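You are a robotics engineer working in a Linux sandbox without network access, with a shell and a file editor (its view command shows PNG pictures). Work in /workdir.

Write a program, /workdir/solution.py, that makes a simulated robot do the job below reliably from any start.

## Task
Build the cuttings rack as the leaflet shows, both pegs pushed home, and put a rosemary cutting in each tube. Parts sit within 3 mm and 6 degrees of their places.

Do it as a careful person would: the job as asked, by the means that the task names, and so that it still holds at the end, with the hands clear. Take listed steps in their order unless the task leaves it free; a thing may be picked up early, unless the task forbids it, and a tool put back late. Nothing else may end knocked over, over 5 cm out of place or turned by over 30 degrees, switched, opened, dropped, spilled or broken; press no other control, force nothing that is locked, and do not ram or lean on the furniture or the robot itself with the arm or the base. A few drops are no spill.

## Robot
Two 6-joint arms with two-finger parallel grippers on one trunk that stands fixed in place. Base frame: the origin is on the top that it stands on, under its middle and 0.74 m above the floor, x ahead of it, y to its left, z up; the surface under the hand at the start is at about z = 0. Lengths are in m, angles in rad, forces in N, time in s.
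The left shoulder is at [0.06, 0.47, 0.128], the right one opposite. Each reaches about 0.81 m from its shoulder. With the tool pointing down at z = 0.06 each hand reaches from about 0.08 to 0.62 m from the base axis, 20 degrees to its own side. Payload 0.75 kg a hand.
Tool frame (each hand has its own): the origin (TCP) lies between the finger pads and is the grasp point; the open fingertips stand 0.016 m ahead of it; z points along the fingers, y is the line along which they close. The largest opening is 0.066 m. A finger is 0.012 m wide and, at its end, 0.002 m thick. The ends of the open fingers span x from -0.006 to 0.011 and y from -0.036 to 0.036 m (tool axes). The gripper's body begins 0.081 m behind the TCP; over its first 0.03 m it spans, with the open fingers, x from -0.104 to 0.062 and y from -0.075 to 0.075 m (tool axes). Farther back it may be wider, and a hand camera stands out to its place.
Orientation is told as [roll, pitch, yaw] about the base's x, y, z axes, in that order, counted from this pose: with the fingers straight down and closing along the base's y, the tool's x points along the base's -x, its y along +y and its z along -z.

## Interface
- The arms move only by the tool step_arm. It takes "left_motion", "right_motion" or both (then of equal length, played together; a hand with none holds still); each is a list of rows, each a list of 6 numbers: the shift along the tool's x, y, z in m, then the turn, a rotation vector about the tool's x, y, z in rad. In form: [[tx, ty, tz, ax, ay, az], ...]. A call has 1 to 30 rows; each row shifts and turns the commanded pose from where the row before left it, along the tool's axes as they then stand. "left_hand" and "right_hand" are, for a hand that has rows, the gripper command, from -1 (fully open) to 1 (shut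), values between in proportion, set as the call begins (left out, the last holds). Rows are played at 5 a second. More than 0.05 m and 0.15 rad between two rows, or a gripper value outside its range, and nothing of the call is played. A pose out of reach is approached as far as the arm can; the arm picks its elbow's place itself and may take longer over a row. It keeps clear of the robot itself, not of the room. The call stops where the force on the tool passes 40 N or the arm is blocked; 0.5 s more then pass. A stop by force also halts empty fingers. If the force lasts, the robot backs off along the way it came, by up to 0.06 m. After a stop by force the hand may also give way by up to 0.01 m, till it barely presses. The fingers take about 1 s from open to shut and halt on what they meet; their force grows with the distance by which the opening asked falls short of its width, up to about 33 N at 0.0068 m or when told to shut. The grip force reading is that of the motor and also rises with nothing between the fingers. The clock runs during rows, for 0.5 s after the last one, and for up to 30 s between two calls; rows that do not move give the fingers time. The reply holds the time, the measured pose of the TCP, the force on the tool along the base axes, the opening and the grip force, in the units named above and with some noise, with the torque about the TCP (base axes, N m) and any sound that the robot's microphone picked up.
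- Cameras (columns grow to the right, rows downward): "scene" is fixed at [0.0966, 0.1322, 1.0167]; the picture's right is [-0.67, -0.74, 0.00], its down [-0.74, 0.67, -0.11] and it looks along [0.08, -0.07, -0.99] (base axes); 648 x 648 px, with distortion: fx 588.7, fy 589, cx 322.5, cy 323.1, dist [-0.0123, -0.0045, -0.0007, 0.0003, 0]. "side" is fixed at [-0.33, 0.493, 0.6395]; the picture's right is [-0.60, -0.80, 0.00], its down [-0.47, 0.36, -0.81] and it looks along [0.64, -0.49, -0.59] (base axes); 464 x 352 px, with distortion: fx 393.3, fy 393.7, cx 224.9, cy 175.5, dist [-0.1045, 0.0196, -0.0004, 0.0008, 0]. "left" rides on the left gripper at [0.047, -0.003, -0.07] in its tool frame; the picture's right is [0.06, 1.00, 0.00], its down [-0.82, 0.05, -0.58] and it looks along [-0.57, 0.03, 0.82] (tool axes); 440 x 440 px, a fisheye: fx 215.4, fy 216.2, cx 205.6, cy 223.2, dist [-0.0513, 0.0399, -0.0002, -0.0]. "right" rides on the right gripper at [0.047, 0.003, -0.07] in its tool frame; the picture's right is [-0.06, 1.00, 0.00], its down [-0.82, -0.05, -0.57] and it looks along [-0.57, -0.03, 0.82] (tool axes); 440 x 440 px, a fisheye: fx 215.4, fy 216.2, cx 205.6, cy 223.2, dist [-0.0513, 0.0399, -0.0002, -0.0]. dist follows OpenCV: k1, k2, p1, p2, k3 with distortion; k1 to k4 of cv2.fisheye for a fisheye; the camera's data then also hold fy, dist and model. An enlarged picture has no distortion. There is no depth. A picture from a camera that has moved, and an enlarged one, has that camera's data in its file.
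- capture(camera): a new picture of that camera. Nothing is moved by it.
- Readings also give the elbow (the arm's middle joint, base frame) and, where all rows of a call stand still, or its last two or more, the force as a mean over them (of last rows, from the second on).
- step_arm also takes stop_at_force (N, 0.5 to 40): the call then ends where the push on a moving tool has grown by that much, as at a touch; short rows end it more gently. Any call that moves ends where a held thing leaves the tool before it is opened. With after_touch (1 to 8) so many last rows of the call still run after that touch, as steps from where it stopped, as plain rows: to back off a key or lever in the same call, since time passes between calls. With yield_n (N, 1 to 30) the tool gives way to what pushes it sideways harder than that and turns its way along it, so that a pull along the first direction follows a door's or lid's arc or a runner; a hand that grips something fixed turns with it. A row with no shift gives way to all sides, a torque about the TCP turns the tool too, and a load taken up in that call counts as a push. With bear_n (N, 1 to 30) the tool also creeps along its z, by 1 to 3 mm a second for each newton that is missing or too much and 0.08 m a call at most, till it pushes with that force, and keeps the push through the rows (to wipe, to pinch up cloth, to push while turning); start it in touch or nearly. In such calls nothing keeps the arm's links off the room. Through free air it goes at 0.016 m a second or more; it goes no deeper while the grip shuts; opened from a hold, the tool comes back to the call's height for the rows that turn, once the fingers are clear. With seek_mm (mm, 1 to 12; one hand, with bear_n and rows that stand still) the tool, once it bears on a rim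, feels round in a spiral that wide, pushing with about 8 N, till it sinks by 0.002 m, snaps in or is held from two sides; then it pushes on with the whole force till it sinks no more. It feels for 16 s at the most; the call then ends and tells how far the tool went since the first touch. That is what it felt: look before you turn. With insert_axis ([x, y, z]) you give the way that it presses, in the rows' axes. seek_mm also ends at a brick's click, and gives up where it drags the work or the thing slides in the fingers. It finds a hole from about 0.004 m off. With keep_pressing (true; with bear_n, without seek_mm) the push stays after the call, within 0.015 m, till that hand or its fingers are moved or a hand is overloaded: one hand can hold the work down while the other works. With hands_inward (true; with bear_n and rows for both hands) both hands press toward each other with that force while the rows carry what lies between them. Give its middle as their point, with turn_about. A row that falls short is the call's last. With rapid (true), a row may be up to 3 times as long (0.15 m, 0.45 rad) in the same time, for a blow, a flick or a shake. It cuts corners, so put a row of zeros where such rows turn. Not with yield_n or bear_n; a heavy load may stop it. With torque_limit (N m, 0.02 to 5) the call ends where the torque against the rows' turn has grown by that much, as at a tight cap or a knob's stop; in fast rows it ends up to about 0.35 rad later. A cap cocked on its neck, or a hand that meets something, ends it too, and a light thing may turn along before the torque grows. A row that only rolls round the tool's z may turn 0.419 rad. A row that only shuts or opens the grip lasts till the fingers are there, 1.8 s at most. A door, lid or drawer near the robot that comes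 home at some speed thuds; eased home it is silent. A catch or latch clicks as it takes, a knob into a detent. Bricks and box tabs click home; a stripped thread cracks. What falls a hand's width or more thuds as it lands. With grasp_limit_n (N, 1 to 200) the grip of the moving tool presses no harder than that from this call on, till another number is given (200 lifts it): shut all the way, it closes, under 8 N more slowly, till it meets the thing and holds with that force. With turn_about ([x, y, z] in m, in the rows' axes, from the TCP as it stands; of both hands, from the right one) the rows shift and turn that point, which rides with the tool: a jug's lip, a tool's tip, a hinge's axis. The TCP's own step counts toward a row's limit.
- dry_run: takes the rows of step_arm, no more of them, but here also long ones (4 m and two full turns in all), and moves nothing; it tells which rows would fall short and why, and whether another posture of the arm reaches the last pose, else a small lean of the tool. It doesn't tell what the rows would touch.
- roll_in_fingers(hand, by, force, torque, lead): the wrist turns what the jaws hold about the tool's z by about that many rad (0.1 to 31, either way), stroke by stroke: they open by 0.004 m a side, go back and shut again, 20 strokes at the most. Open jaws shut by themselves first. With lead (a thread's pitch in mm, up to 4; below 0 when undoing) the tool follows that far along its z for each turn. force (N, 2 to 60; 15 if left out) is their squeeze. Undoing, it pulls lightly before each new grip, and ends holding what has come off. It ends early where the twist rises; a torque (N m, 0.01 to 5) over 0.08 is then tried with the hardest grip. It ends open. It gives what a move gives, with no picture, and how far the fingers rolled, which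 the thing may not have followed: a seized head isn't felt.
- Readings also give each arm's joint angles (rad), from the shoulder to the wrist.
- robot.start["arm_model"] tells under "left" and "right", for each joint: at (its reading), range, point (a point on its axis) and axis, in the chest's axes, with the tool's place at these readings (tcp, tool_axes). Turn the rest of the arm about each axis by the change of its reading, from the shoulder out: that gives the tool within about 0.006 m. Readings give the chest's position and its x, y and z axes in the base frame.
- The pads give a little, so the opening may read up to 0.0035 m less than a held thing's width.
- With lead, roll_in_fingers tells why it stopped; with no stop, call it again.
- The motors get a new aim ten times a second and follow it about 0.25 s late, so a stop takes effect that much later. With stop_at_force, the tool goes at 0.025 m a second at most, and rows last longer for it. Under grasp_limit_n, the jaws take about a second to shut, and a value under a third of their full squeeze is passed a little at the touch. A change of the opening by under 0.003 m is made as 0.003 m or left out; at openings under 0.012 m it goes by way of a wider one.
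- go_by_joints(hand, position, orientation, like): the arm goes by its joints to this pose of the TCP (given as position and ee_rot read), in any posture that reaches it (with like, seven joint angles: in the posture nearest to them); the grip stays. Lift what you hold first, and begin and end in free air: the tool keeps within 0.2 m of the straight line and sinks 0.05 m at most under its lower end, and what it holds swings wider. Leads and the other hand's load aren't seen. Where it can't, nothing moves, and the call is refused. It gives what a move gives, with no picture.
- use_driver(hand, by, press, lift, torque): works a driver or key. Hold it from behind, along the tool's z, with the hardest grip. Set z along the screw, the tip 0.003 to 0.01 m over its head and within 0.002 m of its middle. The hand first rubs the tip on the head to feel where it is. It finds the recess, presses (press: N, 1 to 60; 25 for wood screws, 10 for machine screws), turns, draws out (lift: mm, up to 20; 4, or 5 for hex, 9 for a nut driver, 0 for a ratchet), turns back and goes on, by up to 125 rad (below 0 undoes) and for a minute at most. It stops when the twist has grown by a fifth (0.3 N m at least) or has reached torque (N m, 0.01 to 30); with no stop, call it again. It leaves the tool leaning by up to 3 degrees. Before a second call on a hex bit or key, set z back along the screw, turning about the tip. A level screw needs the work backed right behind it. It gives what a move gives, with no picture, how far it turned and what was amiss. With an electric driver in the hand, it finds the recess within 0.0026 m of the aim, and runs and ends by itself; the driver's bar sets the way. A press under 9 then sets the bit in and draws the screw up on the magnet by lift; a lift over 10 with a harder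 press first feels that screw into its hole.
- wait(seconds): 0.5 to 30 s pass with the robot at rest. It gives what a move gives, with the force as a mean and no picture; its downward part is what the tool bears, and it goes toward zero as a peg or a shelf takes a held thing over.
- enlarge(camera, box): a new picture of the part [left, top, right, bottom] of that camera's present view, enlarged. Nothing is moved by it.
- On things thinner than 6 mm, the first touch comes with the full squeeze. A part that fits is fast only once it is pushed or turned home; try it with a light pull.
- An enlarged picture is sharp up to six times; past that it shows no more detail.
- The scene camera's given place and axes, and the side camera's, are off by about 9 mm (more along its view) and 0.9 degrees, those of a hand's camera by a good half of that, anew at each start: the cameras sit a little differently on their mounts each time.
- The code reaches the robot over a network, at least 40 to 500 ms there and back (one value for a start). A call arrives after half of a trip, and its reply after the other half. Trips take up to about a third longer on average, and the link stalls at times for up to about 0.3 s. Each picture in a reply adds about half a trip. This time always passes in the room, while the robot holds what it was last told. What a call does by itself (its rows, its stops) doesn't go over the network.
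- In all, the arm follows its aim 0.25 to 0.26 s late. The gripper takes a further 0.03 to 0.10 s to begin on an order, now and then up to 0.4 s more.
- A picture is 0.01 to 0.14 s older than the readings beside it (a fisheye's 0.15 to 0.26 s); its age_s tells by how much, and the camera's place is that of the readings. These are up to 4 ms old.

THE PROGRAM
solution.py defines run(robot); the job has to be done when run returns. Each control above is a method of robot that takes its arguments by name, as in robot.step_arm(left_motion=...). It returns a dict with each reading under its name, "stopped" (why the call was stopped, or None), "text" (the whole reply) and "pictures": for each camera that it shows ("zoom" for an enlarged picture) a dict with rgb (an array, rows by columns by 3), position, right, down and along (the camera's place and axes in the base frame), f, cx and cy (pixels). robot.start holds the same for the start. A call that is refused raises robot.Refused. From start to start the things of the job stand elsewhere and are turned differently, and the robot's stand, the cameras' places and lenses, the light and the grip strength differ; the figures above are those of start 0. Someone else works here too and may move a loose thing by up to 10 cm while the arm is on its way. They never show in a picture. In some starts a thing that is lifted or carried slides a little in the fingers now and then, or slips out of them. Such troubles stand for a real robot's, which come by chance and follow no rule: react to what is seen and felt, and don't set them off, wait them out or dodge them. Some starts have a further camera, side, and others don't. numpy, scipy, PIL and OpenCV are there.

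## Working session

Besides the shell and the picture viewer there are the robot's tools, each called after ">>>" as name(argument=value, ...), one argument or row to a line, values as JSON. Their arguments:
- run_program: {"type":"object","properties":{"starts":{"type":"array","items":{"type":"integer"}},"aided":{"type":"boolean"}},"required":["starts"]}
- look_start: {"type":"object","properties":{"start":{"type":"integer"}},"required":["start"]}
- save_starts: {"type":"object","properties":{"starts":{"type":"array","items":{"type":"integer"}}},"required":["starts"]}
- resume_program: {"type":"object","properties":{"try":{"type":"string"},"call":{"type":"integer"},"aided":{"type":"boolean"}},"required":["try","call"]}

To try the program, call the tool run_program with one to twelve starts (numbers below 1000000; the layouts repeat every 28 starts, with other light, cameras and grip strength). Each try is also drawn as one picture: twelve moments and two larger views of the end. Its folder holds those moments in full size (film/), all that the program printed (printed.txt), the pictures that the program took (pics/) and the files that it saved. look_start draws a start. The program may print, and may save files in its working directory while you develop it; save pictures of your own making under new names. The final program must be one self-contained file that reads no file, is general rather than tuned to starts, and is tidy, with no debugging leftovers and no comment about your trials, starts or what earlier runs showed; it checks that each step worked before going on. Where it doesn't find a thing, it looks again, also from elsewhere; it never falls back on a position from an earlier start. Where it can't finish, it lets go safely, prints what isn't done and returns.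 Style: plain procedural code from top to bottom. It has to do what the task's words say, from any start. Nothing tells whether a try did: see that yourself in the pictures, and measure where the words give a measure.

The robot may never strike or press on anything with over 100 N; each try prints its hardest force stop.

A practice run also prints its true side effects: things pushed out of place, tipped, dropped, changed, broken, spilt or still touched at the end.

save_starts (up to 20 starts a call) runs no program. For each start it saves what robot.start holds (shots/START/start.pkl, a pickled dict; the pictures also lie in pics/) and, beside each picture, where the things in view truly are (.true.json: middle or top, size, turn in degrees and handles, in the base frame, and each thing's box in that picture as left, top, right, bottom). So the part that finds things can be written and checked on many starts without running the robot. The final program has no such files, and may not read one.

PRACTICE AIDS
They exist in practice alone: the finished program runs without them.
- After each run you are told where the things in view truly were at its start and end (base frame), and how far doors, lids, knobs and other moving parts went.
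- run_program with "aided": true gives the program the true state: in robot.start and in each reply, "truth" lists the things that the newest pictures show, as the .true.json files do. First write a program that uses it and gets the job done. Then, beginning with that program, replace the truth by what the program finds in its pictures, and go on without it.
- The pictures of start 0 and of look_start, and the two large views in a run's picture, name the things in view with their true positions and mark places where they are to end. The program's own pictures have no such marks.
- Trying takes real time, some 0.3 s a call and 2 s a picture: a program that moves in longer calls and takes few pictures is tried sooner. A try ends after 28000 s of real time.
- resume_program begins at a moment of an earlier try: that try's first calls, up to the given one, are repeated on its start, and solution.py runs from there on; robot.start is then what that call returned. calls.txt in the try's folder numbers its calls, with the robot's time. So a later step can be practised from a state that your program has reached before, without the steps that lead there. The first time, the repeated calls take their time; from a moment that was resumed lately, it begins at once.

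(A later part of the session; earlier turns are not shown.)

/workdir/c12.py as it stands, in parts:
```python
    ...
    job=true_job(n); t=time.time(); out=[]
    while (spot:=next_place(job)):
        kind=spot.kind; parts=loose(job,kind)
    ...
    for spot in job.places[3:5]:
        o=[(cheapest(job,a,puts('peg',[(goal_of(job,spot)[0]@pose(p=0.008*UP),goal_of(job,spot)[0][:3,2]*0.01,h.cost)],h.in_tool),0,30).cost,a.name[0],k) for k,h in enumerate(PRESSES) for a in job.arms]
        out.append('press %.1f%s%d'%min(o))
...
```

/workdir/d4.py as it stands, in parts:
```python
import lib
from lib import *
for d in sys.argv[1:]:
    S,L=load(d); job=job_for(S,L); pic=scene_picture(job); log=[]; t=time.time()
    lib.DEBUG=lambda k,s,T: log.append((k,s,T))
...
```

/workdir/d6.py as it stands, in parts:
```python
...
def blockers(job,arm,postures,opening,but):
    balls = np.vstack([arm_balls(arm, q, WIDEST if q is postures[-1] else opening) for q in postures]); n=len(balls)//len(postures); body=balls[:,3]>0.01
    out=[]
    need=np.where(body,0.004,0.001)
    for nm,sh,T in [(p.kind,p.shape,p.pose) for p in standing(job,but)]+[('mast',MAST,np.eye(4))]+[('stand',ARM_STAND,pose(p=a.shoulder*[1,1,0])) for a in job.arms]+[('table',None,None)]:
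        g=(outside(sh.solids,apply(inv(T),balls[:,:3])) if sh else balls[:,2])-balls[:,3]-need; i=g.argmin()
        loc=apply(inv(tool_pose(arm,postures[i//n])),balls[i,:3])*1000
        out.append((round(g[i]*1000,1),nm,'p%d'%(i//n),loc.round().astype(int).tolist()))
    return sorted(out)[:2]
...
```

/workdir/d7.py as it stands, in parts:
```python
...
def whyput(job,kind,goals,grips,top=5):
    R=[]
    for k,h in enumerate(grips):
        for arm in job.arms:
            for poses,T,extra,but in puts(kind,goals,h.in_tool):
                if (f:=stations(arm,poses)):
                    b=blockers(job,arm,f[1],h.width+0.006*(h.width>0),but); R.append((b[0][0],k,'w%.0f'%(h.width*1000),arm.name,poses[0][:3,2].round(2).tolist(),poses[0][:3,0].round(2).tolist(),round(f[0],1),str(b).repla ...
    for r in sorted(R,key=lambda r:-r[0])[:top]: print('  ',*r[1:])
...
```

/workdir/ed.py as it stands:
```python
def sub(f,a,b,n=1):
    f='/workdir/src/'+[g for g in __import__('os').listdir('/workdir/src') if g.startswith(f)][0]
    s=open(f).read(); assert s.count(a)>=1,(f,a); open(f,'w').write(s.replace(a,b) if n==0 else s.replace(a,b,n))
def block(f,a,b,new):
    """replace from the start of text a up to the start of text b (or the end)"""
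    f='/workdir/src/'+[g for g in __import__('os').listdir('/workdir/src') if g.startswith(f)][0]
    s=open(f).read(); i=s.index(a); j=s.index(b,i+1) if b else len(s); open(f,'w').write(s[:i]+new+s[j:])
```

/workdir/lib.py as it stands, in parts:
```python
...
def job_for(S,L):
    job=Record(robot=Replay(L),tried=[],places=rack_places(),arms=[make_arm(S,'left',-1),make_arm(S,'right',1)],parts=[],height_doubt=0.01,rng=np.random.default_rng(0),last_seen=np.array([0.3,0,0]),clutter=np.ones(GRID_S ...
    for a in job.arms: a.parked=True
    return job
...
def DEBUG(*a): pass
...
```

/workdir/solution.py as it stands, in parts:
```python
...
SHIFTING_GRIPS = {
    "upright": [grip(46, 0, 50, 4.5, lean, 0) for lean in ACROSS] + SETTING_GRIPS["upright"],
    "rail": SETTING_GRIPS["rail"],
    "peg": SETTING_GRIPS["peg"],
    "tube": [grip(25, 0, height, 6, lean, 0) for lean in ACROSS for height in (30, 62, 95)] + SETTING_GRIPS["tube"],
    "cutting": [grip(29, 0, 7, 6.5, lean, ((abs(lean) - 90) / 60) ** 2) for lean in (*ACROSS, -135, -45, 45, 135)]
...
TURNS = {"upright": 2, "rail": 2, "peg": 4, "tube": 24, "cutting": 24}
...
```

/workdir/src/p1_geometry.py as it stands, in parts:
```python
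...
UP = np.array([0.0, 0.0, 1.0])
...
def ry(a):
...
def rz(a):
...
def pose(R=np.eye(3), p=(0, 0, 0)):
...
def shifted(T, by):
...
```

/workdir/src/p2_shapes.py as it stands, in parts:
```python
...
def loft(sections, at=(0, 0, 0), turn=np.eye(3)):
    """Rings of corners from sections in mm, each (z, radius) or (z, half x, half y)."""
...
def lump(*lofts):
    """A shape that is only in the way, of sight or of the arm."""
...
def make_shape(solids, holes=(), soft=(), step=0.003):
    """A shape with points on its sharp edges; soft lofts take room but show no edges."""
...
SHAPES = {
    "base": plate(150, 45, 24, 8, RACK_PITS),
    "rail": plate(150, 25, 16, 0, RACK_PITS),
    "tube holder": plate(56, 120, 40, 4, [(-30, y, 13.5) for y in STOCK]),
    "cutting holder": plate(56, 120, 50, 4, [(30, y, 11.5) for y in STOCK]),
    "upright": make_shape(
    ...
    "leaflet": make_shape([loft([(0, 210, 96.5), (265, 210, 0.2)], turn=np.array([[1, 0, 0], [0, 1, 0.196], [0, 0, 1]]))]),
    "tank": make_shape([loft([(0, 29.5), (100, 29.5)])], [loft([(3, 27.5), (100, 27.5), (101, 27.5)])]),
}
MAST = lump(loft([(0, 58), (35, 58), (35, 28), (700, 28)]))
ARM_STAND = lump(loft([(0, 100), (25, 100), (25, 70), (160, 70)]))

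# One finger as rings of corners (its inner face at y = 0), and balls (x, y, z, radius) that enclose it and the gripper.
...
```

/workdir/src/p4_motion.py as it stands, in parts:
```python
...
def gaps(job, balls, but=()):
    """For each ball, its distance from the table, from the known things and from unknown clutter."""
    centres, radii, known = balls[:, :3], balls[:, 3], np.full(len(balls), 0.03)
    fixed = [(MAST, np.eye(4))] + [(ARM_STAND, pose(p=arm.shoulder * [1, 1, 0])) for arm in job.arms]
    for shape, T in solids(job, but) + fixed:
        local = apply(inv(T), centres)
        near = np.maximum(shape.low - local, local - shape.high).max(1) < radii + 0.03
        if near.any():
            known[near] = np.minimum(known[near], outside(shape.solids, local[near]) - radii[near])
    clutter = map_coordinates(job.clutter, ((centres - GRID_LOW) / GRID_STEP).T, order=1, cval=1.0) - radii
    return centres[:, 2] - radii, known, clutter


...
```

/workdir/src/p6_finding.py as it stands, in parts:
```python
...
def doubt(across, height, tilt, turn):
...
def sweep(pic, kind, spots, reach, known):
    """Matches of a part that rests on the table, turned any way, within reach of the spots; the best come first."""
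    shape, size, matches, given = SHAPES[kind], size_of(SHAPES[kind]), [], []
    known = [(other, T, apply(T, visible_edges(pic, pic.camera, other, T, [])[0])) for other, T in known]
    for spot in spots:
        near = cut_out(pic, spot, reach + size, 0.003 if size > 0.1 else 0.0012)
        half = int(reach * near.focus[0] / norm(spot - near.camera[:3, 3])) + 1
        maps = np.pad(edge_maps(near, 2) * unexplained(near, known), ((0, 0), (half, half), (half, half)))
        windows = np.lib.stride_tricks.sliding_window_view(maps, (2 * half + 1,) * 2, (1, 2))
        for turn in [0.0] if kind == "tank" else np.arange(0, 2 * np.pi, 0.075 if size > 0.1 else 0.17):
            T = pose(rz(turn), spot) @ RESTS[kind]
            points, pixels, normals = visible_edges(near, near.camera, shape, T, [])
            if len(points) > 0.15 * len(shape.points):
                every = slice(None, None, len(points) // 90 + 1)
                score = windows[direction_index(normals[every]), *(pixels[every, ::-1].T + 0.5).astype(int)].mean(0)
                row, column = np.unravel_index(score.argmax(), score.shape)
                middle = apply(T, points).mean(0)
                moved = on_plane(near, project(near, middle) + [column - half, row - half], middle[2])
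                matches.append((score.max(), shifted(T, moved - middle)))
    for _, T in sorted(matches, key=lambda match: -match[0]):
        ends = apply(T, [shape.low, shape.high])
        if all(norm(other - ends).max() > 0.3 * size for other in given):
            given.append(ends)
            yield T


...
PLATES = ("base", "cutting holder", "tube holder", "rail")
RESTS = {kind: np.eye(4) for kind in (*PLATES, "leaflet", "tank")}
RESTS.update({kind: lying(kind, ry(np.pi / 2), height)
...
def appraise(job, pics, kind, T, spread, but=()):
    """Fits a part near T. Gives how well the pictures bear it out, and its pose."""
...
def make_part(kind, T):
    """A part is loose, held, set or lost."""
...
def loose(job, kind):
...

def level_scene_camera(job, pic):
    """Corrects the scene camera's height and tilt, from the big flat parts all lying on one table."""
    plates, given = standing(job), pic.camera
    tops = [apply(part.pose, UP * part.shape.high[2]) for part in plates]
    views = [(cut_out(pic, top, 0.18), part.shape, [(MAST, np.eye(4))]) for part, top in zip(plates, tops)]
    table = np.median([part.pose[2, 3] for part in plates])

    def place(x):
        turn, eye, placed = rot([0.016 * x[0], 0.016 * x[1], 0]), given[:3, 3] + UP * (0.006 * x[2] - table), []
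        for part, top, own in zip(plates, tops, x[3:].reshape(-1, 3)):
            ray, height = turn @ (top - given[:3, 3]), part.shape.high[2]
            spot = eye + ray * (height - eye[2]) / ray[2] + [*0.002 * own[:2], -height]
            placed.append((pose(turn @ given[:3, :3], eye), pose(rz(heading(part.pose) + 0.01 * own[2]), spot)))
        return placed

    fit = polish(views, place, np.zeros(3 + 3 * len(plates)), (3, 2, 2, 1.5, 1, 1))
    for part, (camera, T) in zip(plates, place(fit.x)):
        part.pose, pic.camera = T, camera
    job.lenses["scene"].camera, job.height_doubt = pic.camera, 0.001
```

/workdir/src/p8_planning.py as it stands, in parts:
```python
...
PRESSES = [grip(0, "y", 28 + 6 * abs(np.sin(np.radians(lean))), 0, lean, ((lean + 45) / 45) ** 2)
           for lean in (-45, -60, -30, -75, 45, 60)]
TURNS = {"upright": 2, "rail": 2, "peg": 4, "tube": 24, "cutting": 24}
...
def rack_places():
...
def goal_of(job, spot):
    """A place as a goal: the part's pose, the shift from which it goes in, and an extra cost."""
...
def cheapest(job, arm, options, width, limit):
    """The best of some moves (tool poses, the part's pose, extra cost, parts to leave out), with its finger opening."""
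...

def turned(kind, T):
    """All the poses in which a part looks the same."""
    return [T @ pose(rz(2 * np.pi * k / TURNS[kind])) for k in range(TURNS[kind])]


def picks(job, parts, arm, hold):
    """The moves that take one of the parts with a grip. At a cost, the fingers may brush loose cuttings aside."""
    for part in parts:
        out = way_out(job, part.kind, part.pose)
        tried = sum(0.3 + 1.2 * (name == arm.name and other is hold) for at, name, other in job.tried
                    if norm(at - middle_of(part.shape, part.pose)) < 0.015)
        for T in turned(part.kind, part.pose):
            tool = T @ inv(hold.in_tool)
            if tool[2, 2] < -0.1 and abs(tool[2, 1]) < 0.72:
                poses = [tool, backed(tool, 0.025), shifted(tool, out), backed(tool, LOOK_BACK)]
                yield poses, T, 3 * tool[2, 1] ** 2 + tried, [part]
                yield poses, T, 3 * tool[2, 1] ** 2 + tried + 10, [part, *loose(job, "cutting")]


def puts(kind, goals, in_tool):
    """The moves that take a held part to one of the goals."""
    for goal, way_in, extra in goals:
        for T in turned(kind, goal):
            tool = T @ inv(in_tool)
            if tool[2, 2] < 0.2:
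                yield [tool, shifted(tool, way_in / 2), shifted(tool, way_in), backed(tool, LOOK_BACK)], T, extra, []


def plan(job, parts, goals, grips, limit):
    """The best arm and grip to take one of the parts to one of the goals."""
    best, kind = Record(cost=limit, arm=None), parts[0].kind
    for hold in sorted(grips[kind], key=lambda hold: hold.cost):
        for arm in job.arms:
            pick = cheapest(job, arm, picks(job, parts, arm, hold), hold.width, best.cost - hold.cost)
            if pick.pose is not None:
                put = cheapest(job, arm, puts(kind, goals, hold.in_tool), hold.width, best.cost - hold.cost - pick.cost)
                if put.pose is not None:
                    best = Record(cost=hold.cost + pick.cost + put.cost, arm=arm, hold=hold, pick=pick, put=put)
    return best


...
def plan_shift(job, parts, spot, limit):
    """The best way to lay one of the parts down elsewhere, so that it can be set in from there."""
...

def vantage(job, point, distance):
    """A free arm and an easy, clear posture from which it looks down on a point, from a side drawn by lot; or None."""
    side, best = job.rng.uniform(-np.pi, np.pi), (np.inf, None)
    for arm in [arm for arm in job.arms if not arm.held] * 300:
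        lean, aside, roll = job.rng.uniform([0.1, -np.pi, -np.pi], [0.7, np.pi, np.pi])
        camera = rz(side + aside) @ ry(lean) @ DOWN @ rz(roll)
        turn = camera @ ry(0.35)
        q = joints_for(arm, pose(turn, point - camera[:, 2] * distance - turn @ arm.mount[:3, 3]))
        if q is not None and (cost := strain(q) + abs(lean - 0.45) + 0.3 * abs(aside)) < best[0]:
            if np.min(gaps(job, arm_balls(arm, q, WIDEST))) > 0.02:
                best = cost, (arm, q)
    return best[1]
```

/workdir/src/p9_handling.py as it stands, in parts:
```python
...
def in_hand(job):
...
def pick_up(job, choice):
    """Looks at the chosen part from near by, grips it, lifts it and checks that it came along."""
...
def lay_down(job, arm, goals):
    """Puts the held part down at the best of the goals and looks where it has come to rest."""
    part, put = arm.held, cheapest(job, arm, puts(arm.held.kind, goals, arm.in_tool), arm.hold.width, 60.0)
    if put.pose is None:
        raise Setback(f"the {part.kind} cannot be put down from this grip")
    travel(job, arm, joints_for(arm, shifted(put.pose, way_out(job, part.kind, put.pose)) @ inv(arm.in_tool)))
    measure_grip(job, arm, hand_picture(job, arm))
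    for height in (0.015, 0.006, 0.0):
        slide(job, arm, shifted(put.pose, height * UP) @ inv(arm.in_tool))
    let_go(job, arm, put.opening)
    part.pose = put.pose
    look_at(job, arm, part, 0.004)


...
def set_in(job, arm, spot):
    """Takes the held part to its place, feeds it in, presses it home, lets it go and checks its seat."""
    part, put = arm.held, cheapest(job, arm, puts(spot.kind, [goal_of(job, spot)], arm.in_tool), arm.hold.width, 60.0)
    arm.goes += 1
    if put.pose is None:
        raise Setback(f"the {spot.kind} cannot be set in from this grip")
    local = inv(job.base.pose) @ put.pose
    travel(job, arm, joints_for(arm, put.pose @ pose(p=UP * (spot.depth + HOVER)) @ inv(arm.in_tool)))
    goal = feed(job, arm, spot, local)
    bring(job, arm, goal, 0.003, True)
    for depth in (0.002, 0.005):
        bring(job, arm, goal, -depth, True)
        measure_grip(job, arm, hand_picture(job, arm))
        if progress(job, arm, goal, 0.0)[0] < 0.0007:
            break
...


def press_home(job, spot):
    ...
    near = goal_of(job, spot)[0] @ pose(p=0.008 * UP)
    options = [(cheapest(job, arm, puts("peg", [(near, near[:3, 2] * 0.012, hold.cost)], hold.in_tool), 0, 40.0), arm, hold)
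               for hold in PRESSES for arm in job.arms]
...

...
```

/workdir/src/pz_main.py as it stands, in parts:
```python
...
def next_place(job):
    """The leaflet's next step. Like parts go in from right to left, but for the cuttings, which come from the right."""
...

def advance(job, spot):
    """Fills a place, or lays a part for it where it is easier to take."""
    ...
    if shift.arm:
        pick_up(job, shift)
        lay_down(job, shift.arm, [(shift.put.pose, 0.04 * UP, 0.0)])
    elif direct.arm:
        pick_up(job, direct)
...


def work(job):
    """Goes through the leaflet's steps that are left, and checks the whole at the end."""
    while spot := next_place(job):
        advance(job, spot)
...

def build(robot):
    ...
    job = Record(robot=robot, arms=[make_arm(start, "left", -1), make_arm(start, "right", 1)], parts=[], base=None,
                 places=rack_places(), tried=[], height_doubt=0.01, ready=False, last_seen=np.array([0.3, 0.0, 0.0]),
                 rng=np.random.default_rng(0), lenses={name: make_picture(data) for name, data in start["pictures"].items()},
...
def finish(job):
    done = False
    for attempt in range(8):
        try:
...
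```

```bash
cd /workdir; python - <<'E'
from ed import *
sub('p2','''(101, 27.5)])]),
}
MAST = lump(loft([(0, 58), (35, 58), (35, 28), (700, 28)]))
''','''(101, 27.5)])]),
    "mast": make_shape([loft([(0, 50), (43, 50)])], soft=[loft([(43, 36, 36), (56, 36, 36)]), loft([(56, 33), (92, 33)]),
                                                          loft([(0, 19), (700, 19)], (0, 0, 85), ry(-0.32))]),
}
''')
sub('p4','''    fixed = [(MAST, np.eye(4))] + [(ARM_STAND, pose(p=arm.shoulder * [1, 1, 0])) for arm in job.arms]''',
'''    fixed = [(SHAPES["mast"], job.mast)] + [(ARM_STAND, shifted(job.mast, arm.shoulder * [1, 1, 0])) for arm in job.arms]''')
sub('p6','[(MAST, np.eye(4))]','[(SHAPES["mast"], job.mast)]')
sub('p6','(*PLATES, "leaflet", "tank")}','(*PLATES, "leaflet", "tank", "mast")}')
sub('p6','[0.0] if kind == "tank" else','[0.0] if kind in ("tank", "mast") else')
sub('p6','''            if len(points) > 0.15 * len(shape.points):''','''            if len(points) > 0.15 * len(shape.points):''')
open('src/p6_finding.py','a').write('''def find_mast(job, pic):
    """Notes where the picture shows the foot of the robot's own mast, as all places count from that picture."""
    for T in islice(sweep(pic, "mast", [np.zeros(3)], 0.035, []), 1):
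        score, T = appraise(job, [pic], "mast", T, doubt(0.003, 0.0005, 0.001, 0.001))
        DEBUG('mast', score, T)
        job.mast = T if score > 0.4 else job.mast


''')
sub('pz','    level_scene_camera(job, pic)\n','    level_scene_camera(job, pic)\n    find_mast(job, pic)\n')
sub('pz','places=rack_places(), tried=[],','places=rack_places(), tried=[], mast=np.eye(4),')
sub('p8','''def turned(kind, T):
    """All the poses in which a part looks the same."""
    return [T @ pose(rz(2 * np.pi * k / TURNS[kind])) for k in range(TURNS[kind])]''','''def turned(T, count):
    """A pose turned about its own z in so many even steps."""
    return [T @ pose(rz(2 * np.pi * k / count)) for k in range(count)]''')
sub('p8','turned(part.kind, part.pose)','turned(part.pose, TURNS[part.kind])')
sub('p8','def puts(kind, goals, in_tool):','def puts(goals, turns, in_tool):')
sub('p8','turned(kind, goal)','turned(goal, turns)')
sub('p8','puts(kind, goals, hold.in_tool)','puts(goals, TURNS[kind], hold.in_tool)')
sub('p8','for lean in (-45, -60, -30, -75, 45, 60)]','for lean in (-45, -60, -30, -75, -90, 45, 60, 75)]')
sub('p9','puts(arm.held.kind, goals, arm.in_tool)','puts(goals, TURNS[arm.held.kind], arm.in_tool)')
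sub('p9','puts(spot.kind, [goal_of(job, spot)], arm.in_tool)','puts([goal_of(job, spot)], TURNS[spot.kind], arm.in_tool)')
sub('p9','puts("peg", [(near, near[:3, 2] * 0.012, hold.cost)], hold.in_tool)','puts([(near, near[:3, 2] * 0.012, hold.cost)], 16, hold.in_tool)')
import re
s=open('lib.py').read().replace('tried=[],','tried=[],mast=np.eye(4),').replace("pose=T,tried=[],mast=np.eye(4),","pose=T,"); open('lib.py','w').write(s)
s=open('c12.py').read().replace("puts('peg',[(goal_of(job,spot)[0]@pose(p=0.008*UP),goal_of(job,spot)[0][:3,2]*0.01,h.cost)],h.in_tool)","puts([(goal_of(job,spot)[0]@pose(p=0.008*UP),goal_of(job,spot)[0][:3,2]*0.01,h.cost)],16,h.in_tool)"); open('c12.py','w').write(s)
s=open('d6.py').read().replace("('mast',MAST,","('mast',SHAPES['mast'],"); open('d6.py','w').write(s)
s=open('d7.py').read().replace("puts(kind,goals,h.in_tool)","puts(goals,TURNS[kind],h.in_tool)"); open('d7.py','w').write(s)
E
(python c12.py 1 5 > v/o1.txt) & python c12.py 15 19 27 0 2 > v/o2.txt; wait; sort -n v/o1.txt v/o2.txt | sed 's/ [0-9]*s\]/]/g; s/ c[LR][0-9]*:[01]\.[0-9]//g'
```

```text
0 uL45:3.4 [4.8->L90w28:1.1] [30.0->R90w14:1.2] [30.0->R90w14:1.4] [30.0->R90w14:2.0] press 0.1r0 press 0.3r0 15s
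1 [4.0->L90w28:1.7] cR75:3.0 cR90:5.3 [30.0->R90w14:7.1] cL60:2.3 press 0.5r3 press 0.5l3 17s
2 uL45:3.5 [9.2->L90w28:2.2] cR75:2.8 press 0.0l0 press 0.0l0 4s
5 pL90:2.7 cR90:2.5 [5.9->R90w29:0.9] C!![[0.08, 0.0]] press 0.0r0 press 0.1r0 16s
15 pR120:3.1 pL60:3.2 [4.9->R90w14:1.7] press 0.1l0 press 0.3r1 8s
19 [30.0->L90w28:1.0] cR75:3.0 cR60:3.1 press 0.1r1 press 0.1l0 3s
27 pL60:3.4 cR60:3.2 press 0.1l0 press 0.2r1 2s
```

```bash
cd /workdir; python - <<'E'
from ed import *
sub('p8','def vantage(','''def easiest_pick(job, part):
    """The cost of the easiest way to get a part off the table."""
    cost = 20.0
    for hold in SHIFTING_GRIPS[part.kind]:
        for arm in job.arms:
            cost = cheapest(job, arm, picks(job, [part], arm, hold), hold.width, cost).cost
    return cost


def vantage(''')
sub('pz','def advance(','''def move_over(job, shift):
    pick_up(job, shift)
    lay_down(job, shift.arm, [(shift.put.pose, 0.04 * UP, 0.0)])


def free_cuttings(job):
    """Lays those cuttings elsewhere that the finished rack would shut in."""
    rack = [make_part(spot.kind, job.base.pose @ spot.pose) for spot in job.places if spot.kind != "cutting"]
    for part in loose(job, "cutting"):
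        later = easiest_pick(Record(**{**vars(job), "parts": job.parts + rack}), part)
        if later > 5 and later > easiest_pick(job, part) + 3 and (shift := plan_shift(job, [part], job.places[-1], later)).arm:
            move_over(job, shift)


def advance(''')
sub('pz','''        pick_up(job, shift)
        lay_down(job, shift.arm, [(shift.put.pose, 0.04 * UP, 0.0)])
    elif''','''        move_over(job, shift)
    elif''')
sub('pz','''    while spot := next_place(job):''','''    if not any(spot.part for spot in job.places) and not in_hand(job):
        free_cuttings(job)
    while spot := next_place(job):''')
s=open('c12.py').read().replace("    while (spot:=next_place(job)):","""    import lib
    def mo(job,r): out.append(f'EARLY[{r.arm.name[0].upper()}w{r.hold.width*1000:.0f}:{r.cost:.1f} {r.put.pose[:2,3]}]'); r.pick.parts[0].pose=r.put.pose
    lib.move_over=mo; free_cuttings(job)
    while (spot:=next_place(job)):"""); open('c12.py','w').write(s)
E
python c12.py $(seq 0 2 27) > v/o1.txt & python c12.py $(seq 1 2 27) > v/o2.txt; wait; sort -n v/o1.txt v/o2.txt | sed 's/ [0-9]*s\]/]/g; s/ [cpu][LR][0-9]*:[012]\.[0-9]//g; s/press 0\.[0-9]..//g; s/ \[[0-9.]*->[LR][0-9]*w[0-9]*:[012]\.[0-9]\]/ s/g' | tr '\n' ';'
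```

```text
0 uL45:3.4 s s s s   19s;1 s cR75:3.0 cR90:5.3 [30.0->R90w14:7.1]   20s;2 uL45:3.5 s   4s;3 s cR60:3.1 cR60:3.0   4s;4 s   7s;5 EARLY[Lw14:1.2 [ 0.307 -0.053]] s   12s;6 s   3s;7 s   7s;8 s s s s   23s;9 s   5s;10 pL45:3.6 s   11s;11 s s s s   26s;12 s   6s;13 s s s   19s;14 s   4s;15 pR120:3.1 pL60:3.2 s   10s;16 s s s s   18s;17 s s   14s;18 s s s s   23s;19 s cR75:3.0 cR60:3.1   5s;20 s s s   22s;21 s   10s;22 s s s   8s;23 s cR60:3.0 s s   9s;24 s s s   9s;25 s s s s   21s;26 s cL75:3.1   6s;27 pL60:3.4 cR60:3.2   4s;
```

```bash
cd /workdir; sh mk.sh && grep -c "def " solution.py; grep -n "free_cuttings\|def move_over\|def find_mast\|def joined" solution.py; sed -i 's/for attempt in range(8):/for attempt in range(12):/' src/pz_main.py; sh mk.sh; cat pg.py cmp.py show.py q1.py mkres.py
```

```text
173
958:def find_mast(job, pic):
1145:def joined(spot, other):
1705:def move_over(job, shift):
1710:def free_cuttings(job):
1743:        free_cuttings(job)
from lib import *
S,L=load(sys.argv[1]); n=0; last=None
for name,k,r in L:
    if name=='mark':
        if k[0] in('seat','plan','setback'): print(n,[np.round(x,2) if isinstance(x,(float,np.ndarray)) else x for x in k])
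        continue
    n+=1
    if r.get('truth'):
        b=[t for t in r['truth'] if t['name']=='slate base']
        if b: last=b[0]
        if last:
            B=inv(pose(rz(np.radians(last['yaw'])),np.array(last['centre'])*[1,1,0]))
            s=[(t['name'][-4:],(apply(B,t['centre'])*1000).round(0).tolist(),t['tilt']) for t in r['truth'] if (t['name'] in('walnut peg','oak rail') and t['centre'][2]>0.08)]
            if s and name=='capture' and int(sys.argv[2])<=n<=int(sys.argv[3]): print('  ',n,last['centre'][:2],last['yaw'],s)
from lib import *
d=sys.argv[1]; M=states(d)
for m in M:
    if m.tag[0] in('rack','seat') and m.truth and (len(sys.argv)<3 or int(sys.argv[2])<=m.n<=int(sys.argv[3])):
        B=[P for k,s,P in m.state['parts'] if k=='base'][0]; off=miss(m.truth,'base',B); out=f'{m.n} {m.tag[0]} base {off.round(1)} tilt {np.degrees(B[:2,2]).round(2)}'
        if m.arm.held:
            T=tool_pose(m.arm)@m.arm.in_tool; out+=f' {m.arm.held} rel {(miss(m.truth,m.arm.held,T)-off*[1,1,0]).round(1)} z {middle_of(SHAPES[m.arm.held],T)[2]*1000:.1f} axis {np.degrees(T[:3,2]).round(1)}'
        print(out)
from lib import *
# show.py run cols size overlay n1 n2 ...
d=sys.argv[1]; cols,size,ov=map(int,sys.argv[2:5]); M=states(d,list(map(int,sys.argv[5:]))); S,L=load(d); calls=[e for e in L if e[0]!='mark']; ims=[]
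for n in map(int,sys.argv[5:]):
    ms=[m for m in M if m.n==n]
    if ms and ov: im=draw(ms[-1].pic,things_of(ms[-1]),scale=size/440)
    else: im=cv2.resize(list(calls[n-1][2]['pictures'].values())[0]['rgb'],(size,size),interpolation=cv2.INTER_CUBIC)
    cv2.putText(im,str(n),(5,25),0,0.8,(255,255,0),2); ims.append(im)
mos(ims,'v/a.png',cols)
from lib import *
d=sys.argv[1]; S,L=load(d); C=[e for e in L if e[0]!='mark']; M=states(d,[])
for n in map(int,sys.argv[2:]):
    m=[m for m in M if m.n<=n][-1]; name,k,r=C[n-1]
    if 'left_position' not in r: continue
    job=Record(arms=[Record(**a) for a in m.state['arms']],parts=[Record(kind=k_,shape=SHAPES[k_],state=s,pose=T) for k_,s,T in m.state['parts']],clutter=pickle.load(open(f'runs/{d}/job.pkl','rb')).clutter)
    note(job,r); arm=job.arms['right_motion' in k]
    B=arm_balls(arm,arm.q,arm.opening); t,kn,c=gaps(job,B)
    i=np.argmin(np.minimum(t,kn)[B[:,3]>0]); bb=B[B[:,3]>0]
    print(n,arm.name,'q',arm.q,'tcp',tool_pose(arm)[:3,3],'z',tool_pose(arm)[:3,2],'x',tool_pose(arm)[:3,0],'F',r[arm.name+'_force'],'M',r[arm.name+'_wrist_torque'],'open',arm.opening,'\n   gaps finger',t[B[:,3]==0].min().round(4),kn[B[:,3]==0].min().round(4),'body',t[B[:,3]>0].min().round(4),kn[B[:,3]>0].min().round(4),'clutter',c.min().round(4),i,bb[i],r['stopped'] and r['stopped'][:60])
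# mkres.py run n experiment.py : solution.py that restores the job as it was at mark n and runs experiment(job)
from lib import *
import base64,zlib
d,n,f=sys.argv[1],int(sys.argv[2]),sys.argv[3]
m=[m for m in states(d,[n]) if m.n==n][-1]; import os
J=pickle.load(open(f'runs/{d}/job.pkl','rb')) if os.path.exists(f'runs/{d}/job.pkl') else Record(lenses={k:make_picture(v) for k,v in load(d)[0]['pictures'].items()},clutter=np.zeros(GRID_SIZE) + GRID_LOW[2] + GRID_STEP * np.arange(GRID_SIZE[2]) - 0.03)
for l in J.lenses.values(): l.rgb=np.zeros_like(l.rgb); l.cache={}
blob=base64.b64encode(zlib.compress(pickle.dumps((m.state,J.clutter.astype(np.float16),J.lenses)))).decode()
src=''.join(open(p).read() for p in sorted(glob.glob('src/p*.py')))+open('dev/rec.py').read()
src+=f'''
import base64,zlib
def build(robot):
    state,clutter,lenses=pickle.loads(zlib.decompress(base64.b64decode("{blob}")))
    job=Record(robot=robot,arms=[Record(**a) for a in state['arms']],places=rack_places(),height_doubt=0.001,ready=True,rng=np.random.default_rng(0),last_seen=np.array([0.3,0,0]),lenses=lenses,clutter=clutter.astype(float),
        parts=[Record(kind=k,shape=SHAPES[k],state=s,pose=T,tried=[]) for k,s,T in state['parts']])
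    job.base=[p for p in job.parts if p.kind=='base'][0]; robot.job=job; robot.n={n}
    for a in job.arms:
        if a.held: a.held=[p for p in job.parts if p.state=='held' and p.kind==a.held][0]
    for s in job.places:
        for p in job.parts:
            if p.state=='set' and p.kind==s.kind and norm((job.base.pose@s.pose-p.pose)[:3,3])<0.02: s.part=p
    experiment(job)
'''+open(f).read()
open('solution.py','w').write(src); compile(src,'s','exec')
```

>>> run_program(
  starts=[29,33,43,40,39,36],
  aided=true,
)

```text
start 29: the program ran to its end; ended at 1506 s after 809 calls; force stops 0; side effects: none; picture: runs/021_start29/film.png
truly, at the start (base frame, m): slate base middle [0.275, 0.048, 0.012], turned 98.0 degrees; oak rail middle [0.121, 0.065, 0.008], turned -82.0 degrees; oak upright middle [0.326, 0.265, 0.081], turned -90.0 degrees; walnut peg middle [0.205, 0.269, 0.05], turned -86.0 degrees; clear tube middle [0.176, 0.325, 0.067], turned -90.0 degrees; clear tube middle [0.236, 0.325, 0.067], turned -90.0 degrees; clear tube middle [0.296, 0.325, 0.067], turned -90.0 degrees; clear tube middle [0.356, 0.325, 0.067], turned -90.0 degrees; oak upright middle [0.326, -0.165, 0.091], turned -90.0 degrees; walnut peg middle [0.221, -0.182, 0.06], turned -89.0 degrees; corked cutting middle [0.313, -0.267, 0.014], turned -79.0 degrees; corked cutting middle [0.029, -0.15, 0.015], turned 85.0 degrees; corked cutting middle [0.123, -0.297, 0.015], turned 106.0 degrees; corked cutting middle [0.112, -0.211, 0.015], turned 163.0 degrees; tank strainer middle [0.384, -0.445, 0.016], turned -90.0 degrees; tank lid middle [0.389, -0.535, 0.015], turned -90.0 degrees
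truly, at the end (base frame, m): slate base middle [0.275, 0.048, 0.012], turned 98.0 degrees; oak rail middle [0.275, 0.048, 0.092], turned -82.0 degrees; oak upright middle [0.257, 0.171, 0.065], turned -82.0 degrees; walnut peg middle [0.27, 0.174, 0.104], turned 99.0 degrees; clear tube middle [0.263, 0.125, 0.071], turned -157.0 degrees; clear tube middle [0.271, 0.074, 0.071], turned -112.0 degrees; clear tube middle [0.279, 0.022, 0.071], turned -138.0 degrees; clear tube middle [0.286, -0.029, 0.071], turned -156.0 degrees; oak upright middle [0.293, -0.076, 0.065], turned -82.0 degrees; walnut peg middle [0.306, -0.074, 0.104], turned 98.0 degrees; corked cutting middle [0.286, -0.029, 0.138], turned 84.0 degrees; corked cutting middle [0.263, 0.125, 0.138], turned 114.0 degrees; corked cutting middle [0.271, 0.074, 0.138], turned 106.0 degrees; corked cutting middle [0.279, 0.023, 0.138], turned -168.0 degrees; waterer base middle [0.259, -0.7, 0.022], turned -90.0 degrees; pipe cross middle [0.234, -0.465, 0.021], turned -90.0 degrees
Setback: the fingers did not close on the cutting
Setback: the cutting has moved
Setback: the fingers did not close on the cutting
Setback: the right arm was stopped: stopped in row 29 (right hand): the held thing left the tool; the commanded pose is now the measured one
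Setback: no cutting can be gripped where it is
The rack is built and planted.
t 1506.2 2378

start 33: the program ran to its end; ended at 1109 s after 639 calls; force stops 0; side effects: none; picture: runs/021_start33/film.png
truly, at the start (base frame, m): slate base middle [0.181, 0.007, 0.012], turned 60.0 degrees; oak rail middle [0.433, 0.002, 0.008], turned -93.0 degrees; oak upright middle [0.376, 0.215, 0.081], turned -90.0 degrees; walnut peg middle [0.222, 0.191, 0.05], turned -115.0 degrees; clear tube middle [0.226, 0.275, 0.067], turned -90.0 degrees; clear tube middle [0.286, 0.275, 0.067], turned -90.0 degrees; clear tube middle [0.346, 0.275, 0.067], turned -90.0 degrees; clear tube middle [0.406, 0.275, 0.067], turned -90.0 degrees; oak upright middle [0.376, -0.215, 0.091], turned -90.0 degrees; walnut peg middle [0.268, -0.225, 0.06], turned -83.0 degrees; corked cutting middle [0.298, -0.361, 0.015], turned 107.0 degrees; corked cutting middle [0.08, 0.002, 0.014], turned 147.0 degrees; corked cutting middle [0.081, -0.268, 0.015], turned -152.0 degrees; corked cutting middle [0.475, -0.11, 0.014], turned 151.0 degrees; water tank middle [0.399, -0.405, 0.05], turned -90.0 degrees; rack leaflet middle [0.608, 0.059, 0.133], turned -87.0 degrees
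truly, at the end (base frame, m): slate base middle [0.181, 0.007, 0.012], turned 60.0 degrees; oak rail middle [0.181, 0.007, 0.092], turned -120.0 degrees; oak upright middle [0.244, 0.115, 0.065], turned -120.0 degrees; walnut peg middle [0.255, 0.108, 0.104], turned 60.0 degrees; clear tube middle [0.193, 0.029, 0.071], turned -121.0 degrees; clear tube middle [0.22, 0.074, 0.071], turned -119.0 degrees; clear tube middle [0.168, -0.015, 0.071], turned -135.0 degrees; clear tube middle [0.141, -0.061, 0.071], turned -136.0 degrees; oak upright middle [0.119, -0.102, 0.065], turned 60.0 degrees; walnut peg middle [0.13, -0.108, 0.104], turned 61.0 degrees; corked cutting middle [0.142, -0.061, 0.138], turned 109.0 degrees; corked cutting middle [0.22, 0.074, 0.138], turned -2.0 degrees; corked cutting middle [0.193, 0.03, 0.138], turned -148.0 degrees; corked cutting middle [0.168, -0.015, 0.138], turned -108.0 degrees; pipe cross middle [0.284, -0.515, 0.021], turned -90.0 degrees; waterer base middle [0.309, -0.75, 0.022], turned -90.0 degrees
The rack is built and planted.
t 1109.1 1583

start 43: the program ran to its end; ended at 1069 s after 583 calls; force stops 0; side effects: none; picture: runs/021_start43/film.png
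truly, at the start (base frame, m): slate base middle [0.165, 0.076, 0.012], turned -106.0 degrees; oak rail middle [0.345, 0.085, 0.008], turned -100.0 degrees; oak upright middle [0.376, 0.315, 0.081], turned -90.0 degrees; walnut peg middle [0.254, 0.32, 0.05], turned -85.0 degrees; clear tube middle [0.226, 0.375, 0.067], turned -90.0 degrees; clear tube middle [0.286, 0.375, 0.067], turned -90.0 degrees; clear tube middle [0.346, 0.375, 0.067], turned -90.0 degrees; clear tube middle [0.406, 0.375, 0.067], turned -90.0 degrees; oak upright middle [0.376, -0.115, 0.091], turned -90.0 degrees; walnut peg middle [0.276, -0.135, 0.06], turned -82.0 degrees; corked cutting middle [0.209, -0.265, 0.015], turned -9.0 degrees; corked cutting middle [0.159, -0.152, 0.015], turned -28.0 degrees; corked cutting middle [0.041, -0.219, 0.015], turned -105.0 degrees; corked cutting middle [0.423, -0.237, 0.015], turned 86.0 degrees; rack leaflet middle [0.59, 0.146, 0.133], turned -85.0 degrees; water tank middle [0.399, -0.305, 0.05], turned -90.0 degrees
truly, at the end (base frame, m): slate base middle [0.165, 0.076, 0.012], turned -106.0 degrees; oak rail middle [0.166, 0.076, 0.092], turned -106.0 degrees; oak upright middle [0.201, 0.196, 0.065], turned -107.0 degrees; walnut peg middle [0.188, 0.199, 0.104], turned -106.0 degrees; clear tube middle [0.188, 0.15, 0.071], turned -135.0 degrees; clear tube middle [0.158, 0.051, 0.071], turned -139.0 degrees; clear tube middle [0.173, 0.102, 0.071], turned -152.0 degrees; clear tube middle [0.143, 0.002, 0.071], turned -152.0 degrees; oak upright middle [0.13, -0.044, 0.065], turned 73.0 degrees; walnut peg middle [0.118, -0.04, 0.104], turned -106.0 degrees; corked cutting middle [0.173, 0.102, 0.138], turned -121.0 degrees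; corked cutting middle [0.158, 0.051, 0.138], turned -146.0 degrees; corked cutting middle [0.188, 0.15, 0.138], turned -156.0 degrees; corked cutting middle [0.142, 0.002, 0.138], turned -114.0 degrees; waterer base middle [0.309, -0.65, 0.022], turned -90.0 degrees; pipe cross middle [0.284, -0.415, 0.021], turned -90.0 degrees
The rack is built and planted.
t 1068.5 1509

start 40: the program ran to its end; ended at 992 s after 614 calls; force stops 0; side effects: none; picture: runs/021_start40/film.png
truly, at the start (base frame, m): slate base middle [0.172, 0.194, 0.012], turned 134.0 degrees; oak rail middle [0.388, 0.195, 0.008], turned 81.0 degrees; oak upright middle [0.376, 0.415, 0.081], turned -90.0 degrees; walnut peg middle [0.24, 0.432, 0.05], turned -87.0 degrees; clear tube middle [0.226, 0.475, 0.067], turned -90.0 degrees; clear tube middle [0.286, 0.475, 0.067], turned -90.0 degrees; clear tube middle [0.346, 0.475, 0.067], turned -90.0 degrees; clear tube middle [0.406, 0.475, 0.067], turned -90.0 degrees; oak upright middle [0.376, -0.015, 0.091], turned -90.0 degrees; walnut peg middle [0.255, -0.018, 0.06], turned -87.0 degrees; corked cutting middle [0.085, -0.028, 0.015], turned 8.0 degrees; corked cutting middle [0.286, -0.075, 0.055], turned -90.0 degrees; corked cutting middle [0.549, -0.038, 0.015], turned -106.0 degrees; corked cutting middle [0.176, -0.162, 0.015], turned -125.0 degrees; tank lid middle [0.439, -0.385, 0.015], turned -90.0 degrees; waterer leaflet middle [0.593, -0.55, 0.133], turned -90.0 degrees
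truly, at the end (base frame, m): slate base middle [0.172, 0.193, 0.012], turned 134.0 degrees; oak rail middle [0.172, 0.194, 0.092], turned 134.0 degrees; oak upright middle [0.259, 0.103, 0.065], turned 134.0 degrees; walnut peg middle [0.095, 0.292, 0.104], turned 134.0 degrees; clear tube middle [0.117, 0.25, 0.071], turned -123.0 degrees; clear tube middle [0.154, 0.213, 0.071], turned -165.0 degrees; clear tube middle [0.189, 0.175, 0.071], turned -151.0 degrees; clear tube middle [0.226, 0.138, 0.071], turned -151.0 degrees; oak upright middle [0.085, 0.283, 0.065], turned -46.0 degrees; walnut peg middle [0.269, 0.112, 0.104], turned 134.0 degrees; corked cutting middle [0.153, 0.212, 0.138], turned -166.0 degrees; corked cutting middle [0.226, 0.139, 0.138], turned -91.0 degrees; corked cutting middle [0.189, 0.175, 0.138], turned 173.0 degrees; corked cutting middle [0.117, 0.25, 0.138], turned 91.0 degrees; potted herb middle [0.224, -0.725, 0.042], turned -90.0 degrees; waterer base middle [0.309, -0.55, 0.022], turned -90.0 degrees
The rack is built and planted.
t 992.0 1342

start 39: the program ran to its end; ended at 1628 s after 770 calls; force stops 0; side effects: none; picture: runs/021_start39/film.png
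truly, at the start (base frame, m): slate base middle [0.201, 0.036, 0.012], turned -89.0 degrees; oak rail middle [0.391, 0.007, 0.008], turned -90.0 degrees; oak upright middle [0.376, 0.215, 0.081], turned -90.0 degrees; walnut peg middle [0.248, 0.226, 0.05], turned -93.0 degrees; clear tube middle [0.226, 0.275, 0.067], turned -90.0 degrees; clear tube middle [0.286, 0.275, 0.067], turned -90.0 degrees; clear tube middle [0.346, 0.275, 0.067], turned -90.0 degrees; clear tube middle [0.406, 0.275, 0.067], turned -90.0 degrees; oak upright middle [0.376, -0.215, 0.091], turned -90.0 degrees; walnut peg middle [0.261, -0.228, 0.06], turned -87.0 degrees; corked cutting middle [0.074, -0.178, 0.015], turned 63.0 degrees; corked cutting middle [0.296, -0.169, 0.015], turned -102.0 degrees; corked cutting middle [0.209, -0.356, 0.015], turned -70.0 degrees; corked cutting middle [0.439, -0.107, 0.014], turned 179.0 degrees; rack leaflet middle [0.553, 0.01, 0.133], turned -90.0 degrees; water tank middle [0.399, -0.405, 0.05], turned -90.0 degrees
truly, at the end (base frame, m): slate base middle [0.201, 0.036, 0.012], turned -89.0 degrees; oak rail middle [0.202, 0.036, 0.092], turned -89.0 degrees; oak upright middle [0.2, 0.161, 0.065], turned -89.0 degrees; walnut peg middle [0.186, 0.161, 0.104], turned -89.0 degrees; clear tube middle [0.2, 0.115, 0.071], turned -104.0 degrees; clear tube middle [0.202, 0.009, 0.071], turned -119.0 degrees; clear tube middle [0.2, 0.062, 0.071], turned -135.0 degrees; clear tube middle [0.203, -0.043, 0.071], turned -134.0 degrees; oak upright middle [0.203, -0.089, 0.065], turned -89.0 degrees; walnut peg middle [0.189, -0.089, 0.104], turned -90.0 degrees; corked cutting middle [0.199, 0.115, 0.138], turned -150.0 degrees; corked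 cutting middle [0.296, -0.169, 0.015], turned -102.0 degrees; corked cutting middle [0.209, -0.356, 0.015], turned -70.0 degrees; corked cutting middle [0.439, -0.107, 0.014], turned 179.0 degrees; pipe cross middle [0.284, -0.515, 0.021], turned -90.0 degrees; waterer base middle [0.309, -0.75, 0.022], turned -90.0 degrees
Setback: a tube does not sit in its place
Setback: the tube has met something short of its place
Setback: the tube cannot be set in from this grip
Setback: the fingers did not get round the cutting
Setback: the fingers did not get round the cutting
Setback: the fingers did not get round the cutting
Setback: the fingers did not get round the cutting
Setback: the fingers did not get round the cutting
Setback: the fingers did not get round the cutting
Setback: the fingers did not get round the cutting
Setback: the fingers did not get round the cutting
Setback: the fingers did not get round the cutting
Not done: cutting, cutting, cutting.
t 1627.2 2233

start 36: the program ran to its end; ended at 1328 s after 710 calls; force stops 0; side effects: none; picture: runs/021_start36/film.png
truly, at the start (base frame, m): slate base middle [0.228, 0.037, 0.012], turned -89.0 degrees; oak rail middle [0.321, 0.073, 0.008], turned -91.0 degrees; oak upright middle [0.326, 0.265, 0.081], turned -90.0 degrees; walnut peg middle [0.205, 0.275, 0.05], turned -94.0 degrees; clear tube middle [0.176, 0.325, 0.067], turned -90.0 degrees; clear tube middle [0.236, 0.325, 0.067], turned -90.0 degrees; clear tube middle [0.296, 0.325, 0.067], turned -90.0 degrees; clear tube middle [0.356, 0.325, 0.067], turned -90.0 degrees; oak upright middle [0.326, -0.165, 0.091], turned -90.0 degrees; walnut peg middle [0.202, -0.183, 0.06], turned -90.0 degrees; corked cutting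 middle [0.121, -0.222, 0.015], turned 23.0 degrees; corked cutting middle [0.462, -0.235, 0.015], turned 156.0 degrees; corked cutting middle [0.015, -0.27, 0.015], turned 78.0 degrees; corked cutting middle [0.254, -0.318, 0.015], turned 68.0 degrees; tank strainer middle [0.384, -0.445, 0.016], turned -90.0 degrees; tank lid middle [0.389, -0.535, 0.015], turned -90.0 degrees
truly, at the end (base frame, m): slate base middle [0.229, 0.037, 0.012], turned -89.0 degrees; oak rail middle [0.229, 0.037, 0.092], turned -89.0 degrees; oak upright middle [0.226, 0.162, 0.065], turned -89.0 degrees; walnut peg middle [0.213, 0.161, 0.104], turned -88.0 degrees; clear tube middle [0.227, 0.115, 0.071], turned -88.0 degrees; clear tube middle [0.228, 0.063, 0.071], turned -119.0 degrees; clear tube middle [0.231, -0.041, 0.071], turned -134.0 degrees; clear tube middle [0.23, 0.01, 0.071], turned -134.0 degrees; oak upright middle [0.231, -0.088, 0.065], turned -89.0 degrees; walnut peg middle [0.218, -0.088, 0.104], turned -89.0 degrees; corked cutting middle [0.231, -0.041, 0.138], turned 44.0 degrees; corked cutting middle [0.228, 0.063, 0.138], turned 133.0 degrees; corked cutting middle [0.228, 0.115, 0.138], turned -137.0 degrees; corked cutting middle [0.229, 0.011, 0.138], turned -156.0 degrees; waterer base middle [0.259, -0.7, 0.022], turned -90.0 degrees; pipe cross middle [0.234, -0.465, 0.021], turned -90.0 degrees
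Setback: the cutting has moved
The rack is built and planted.
t 1327.6 1940
```

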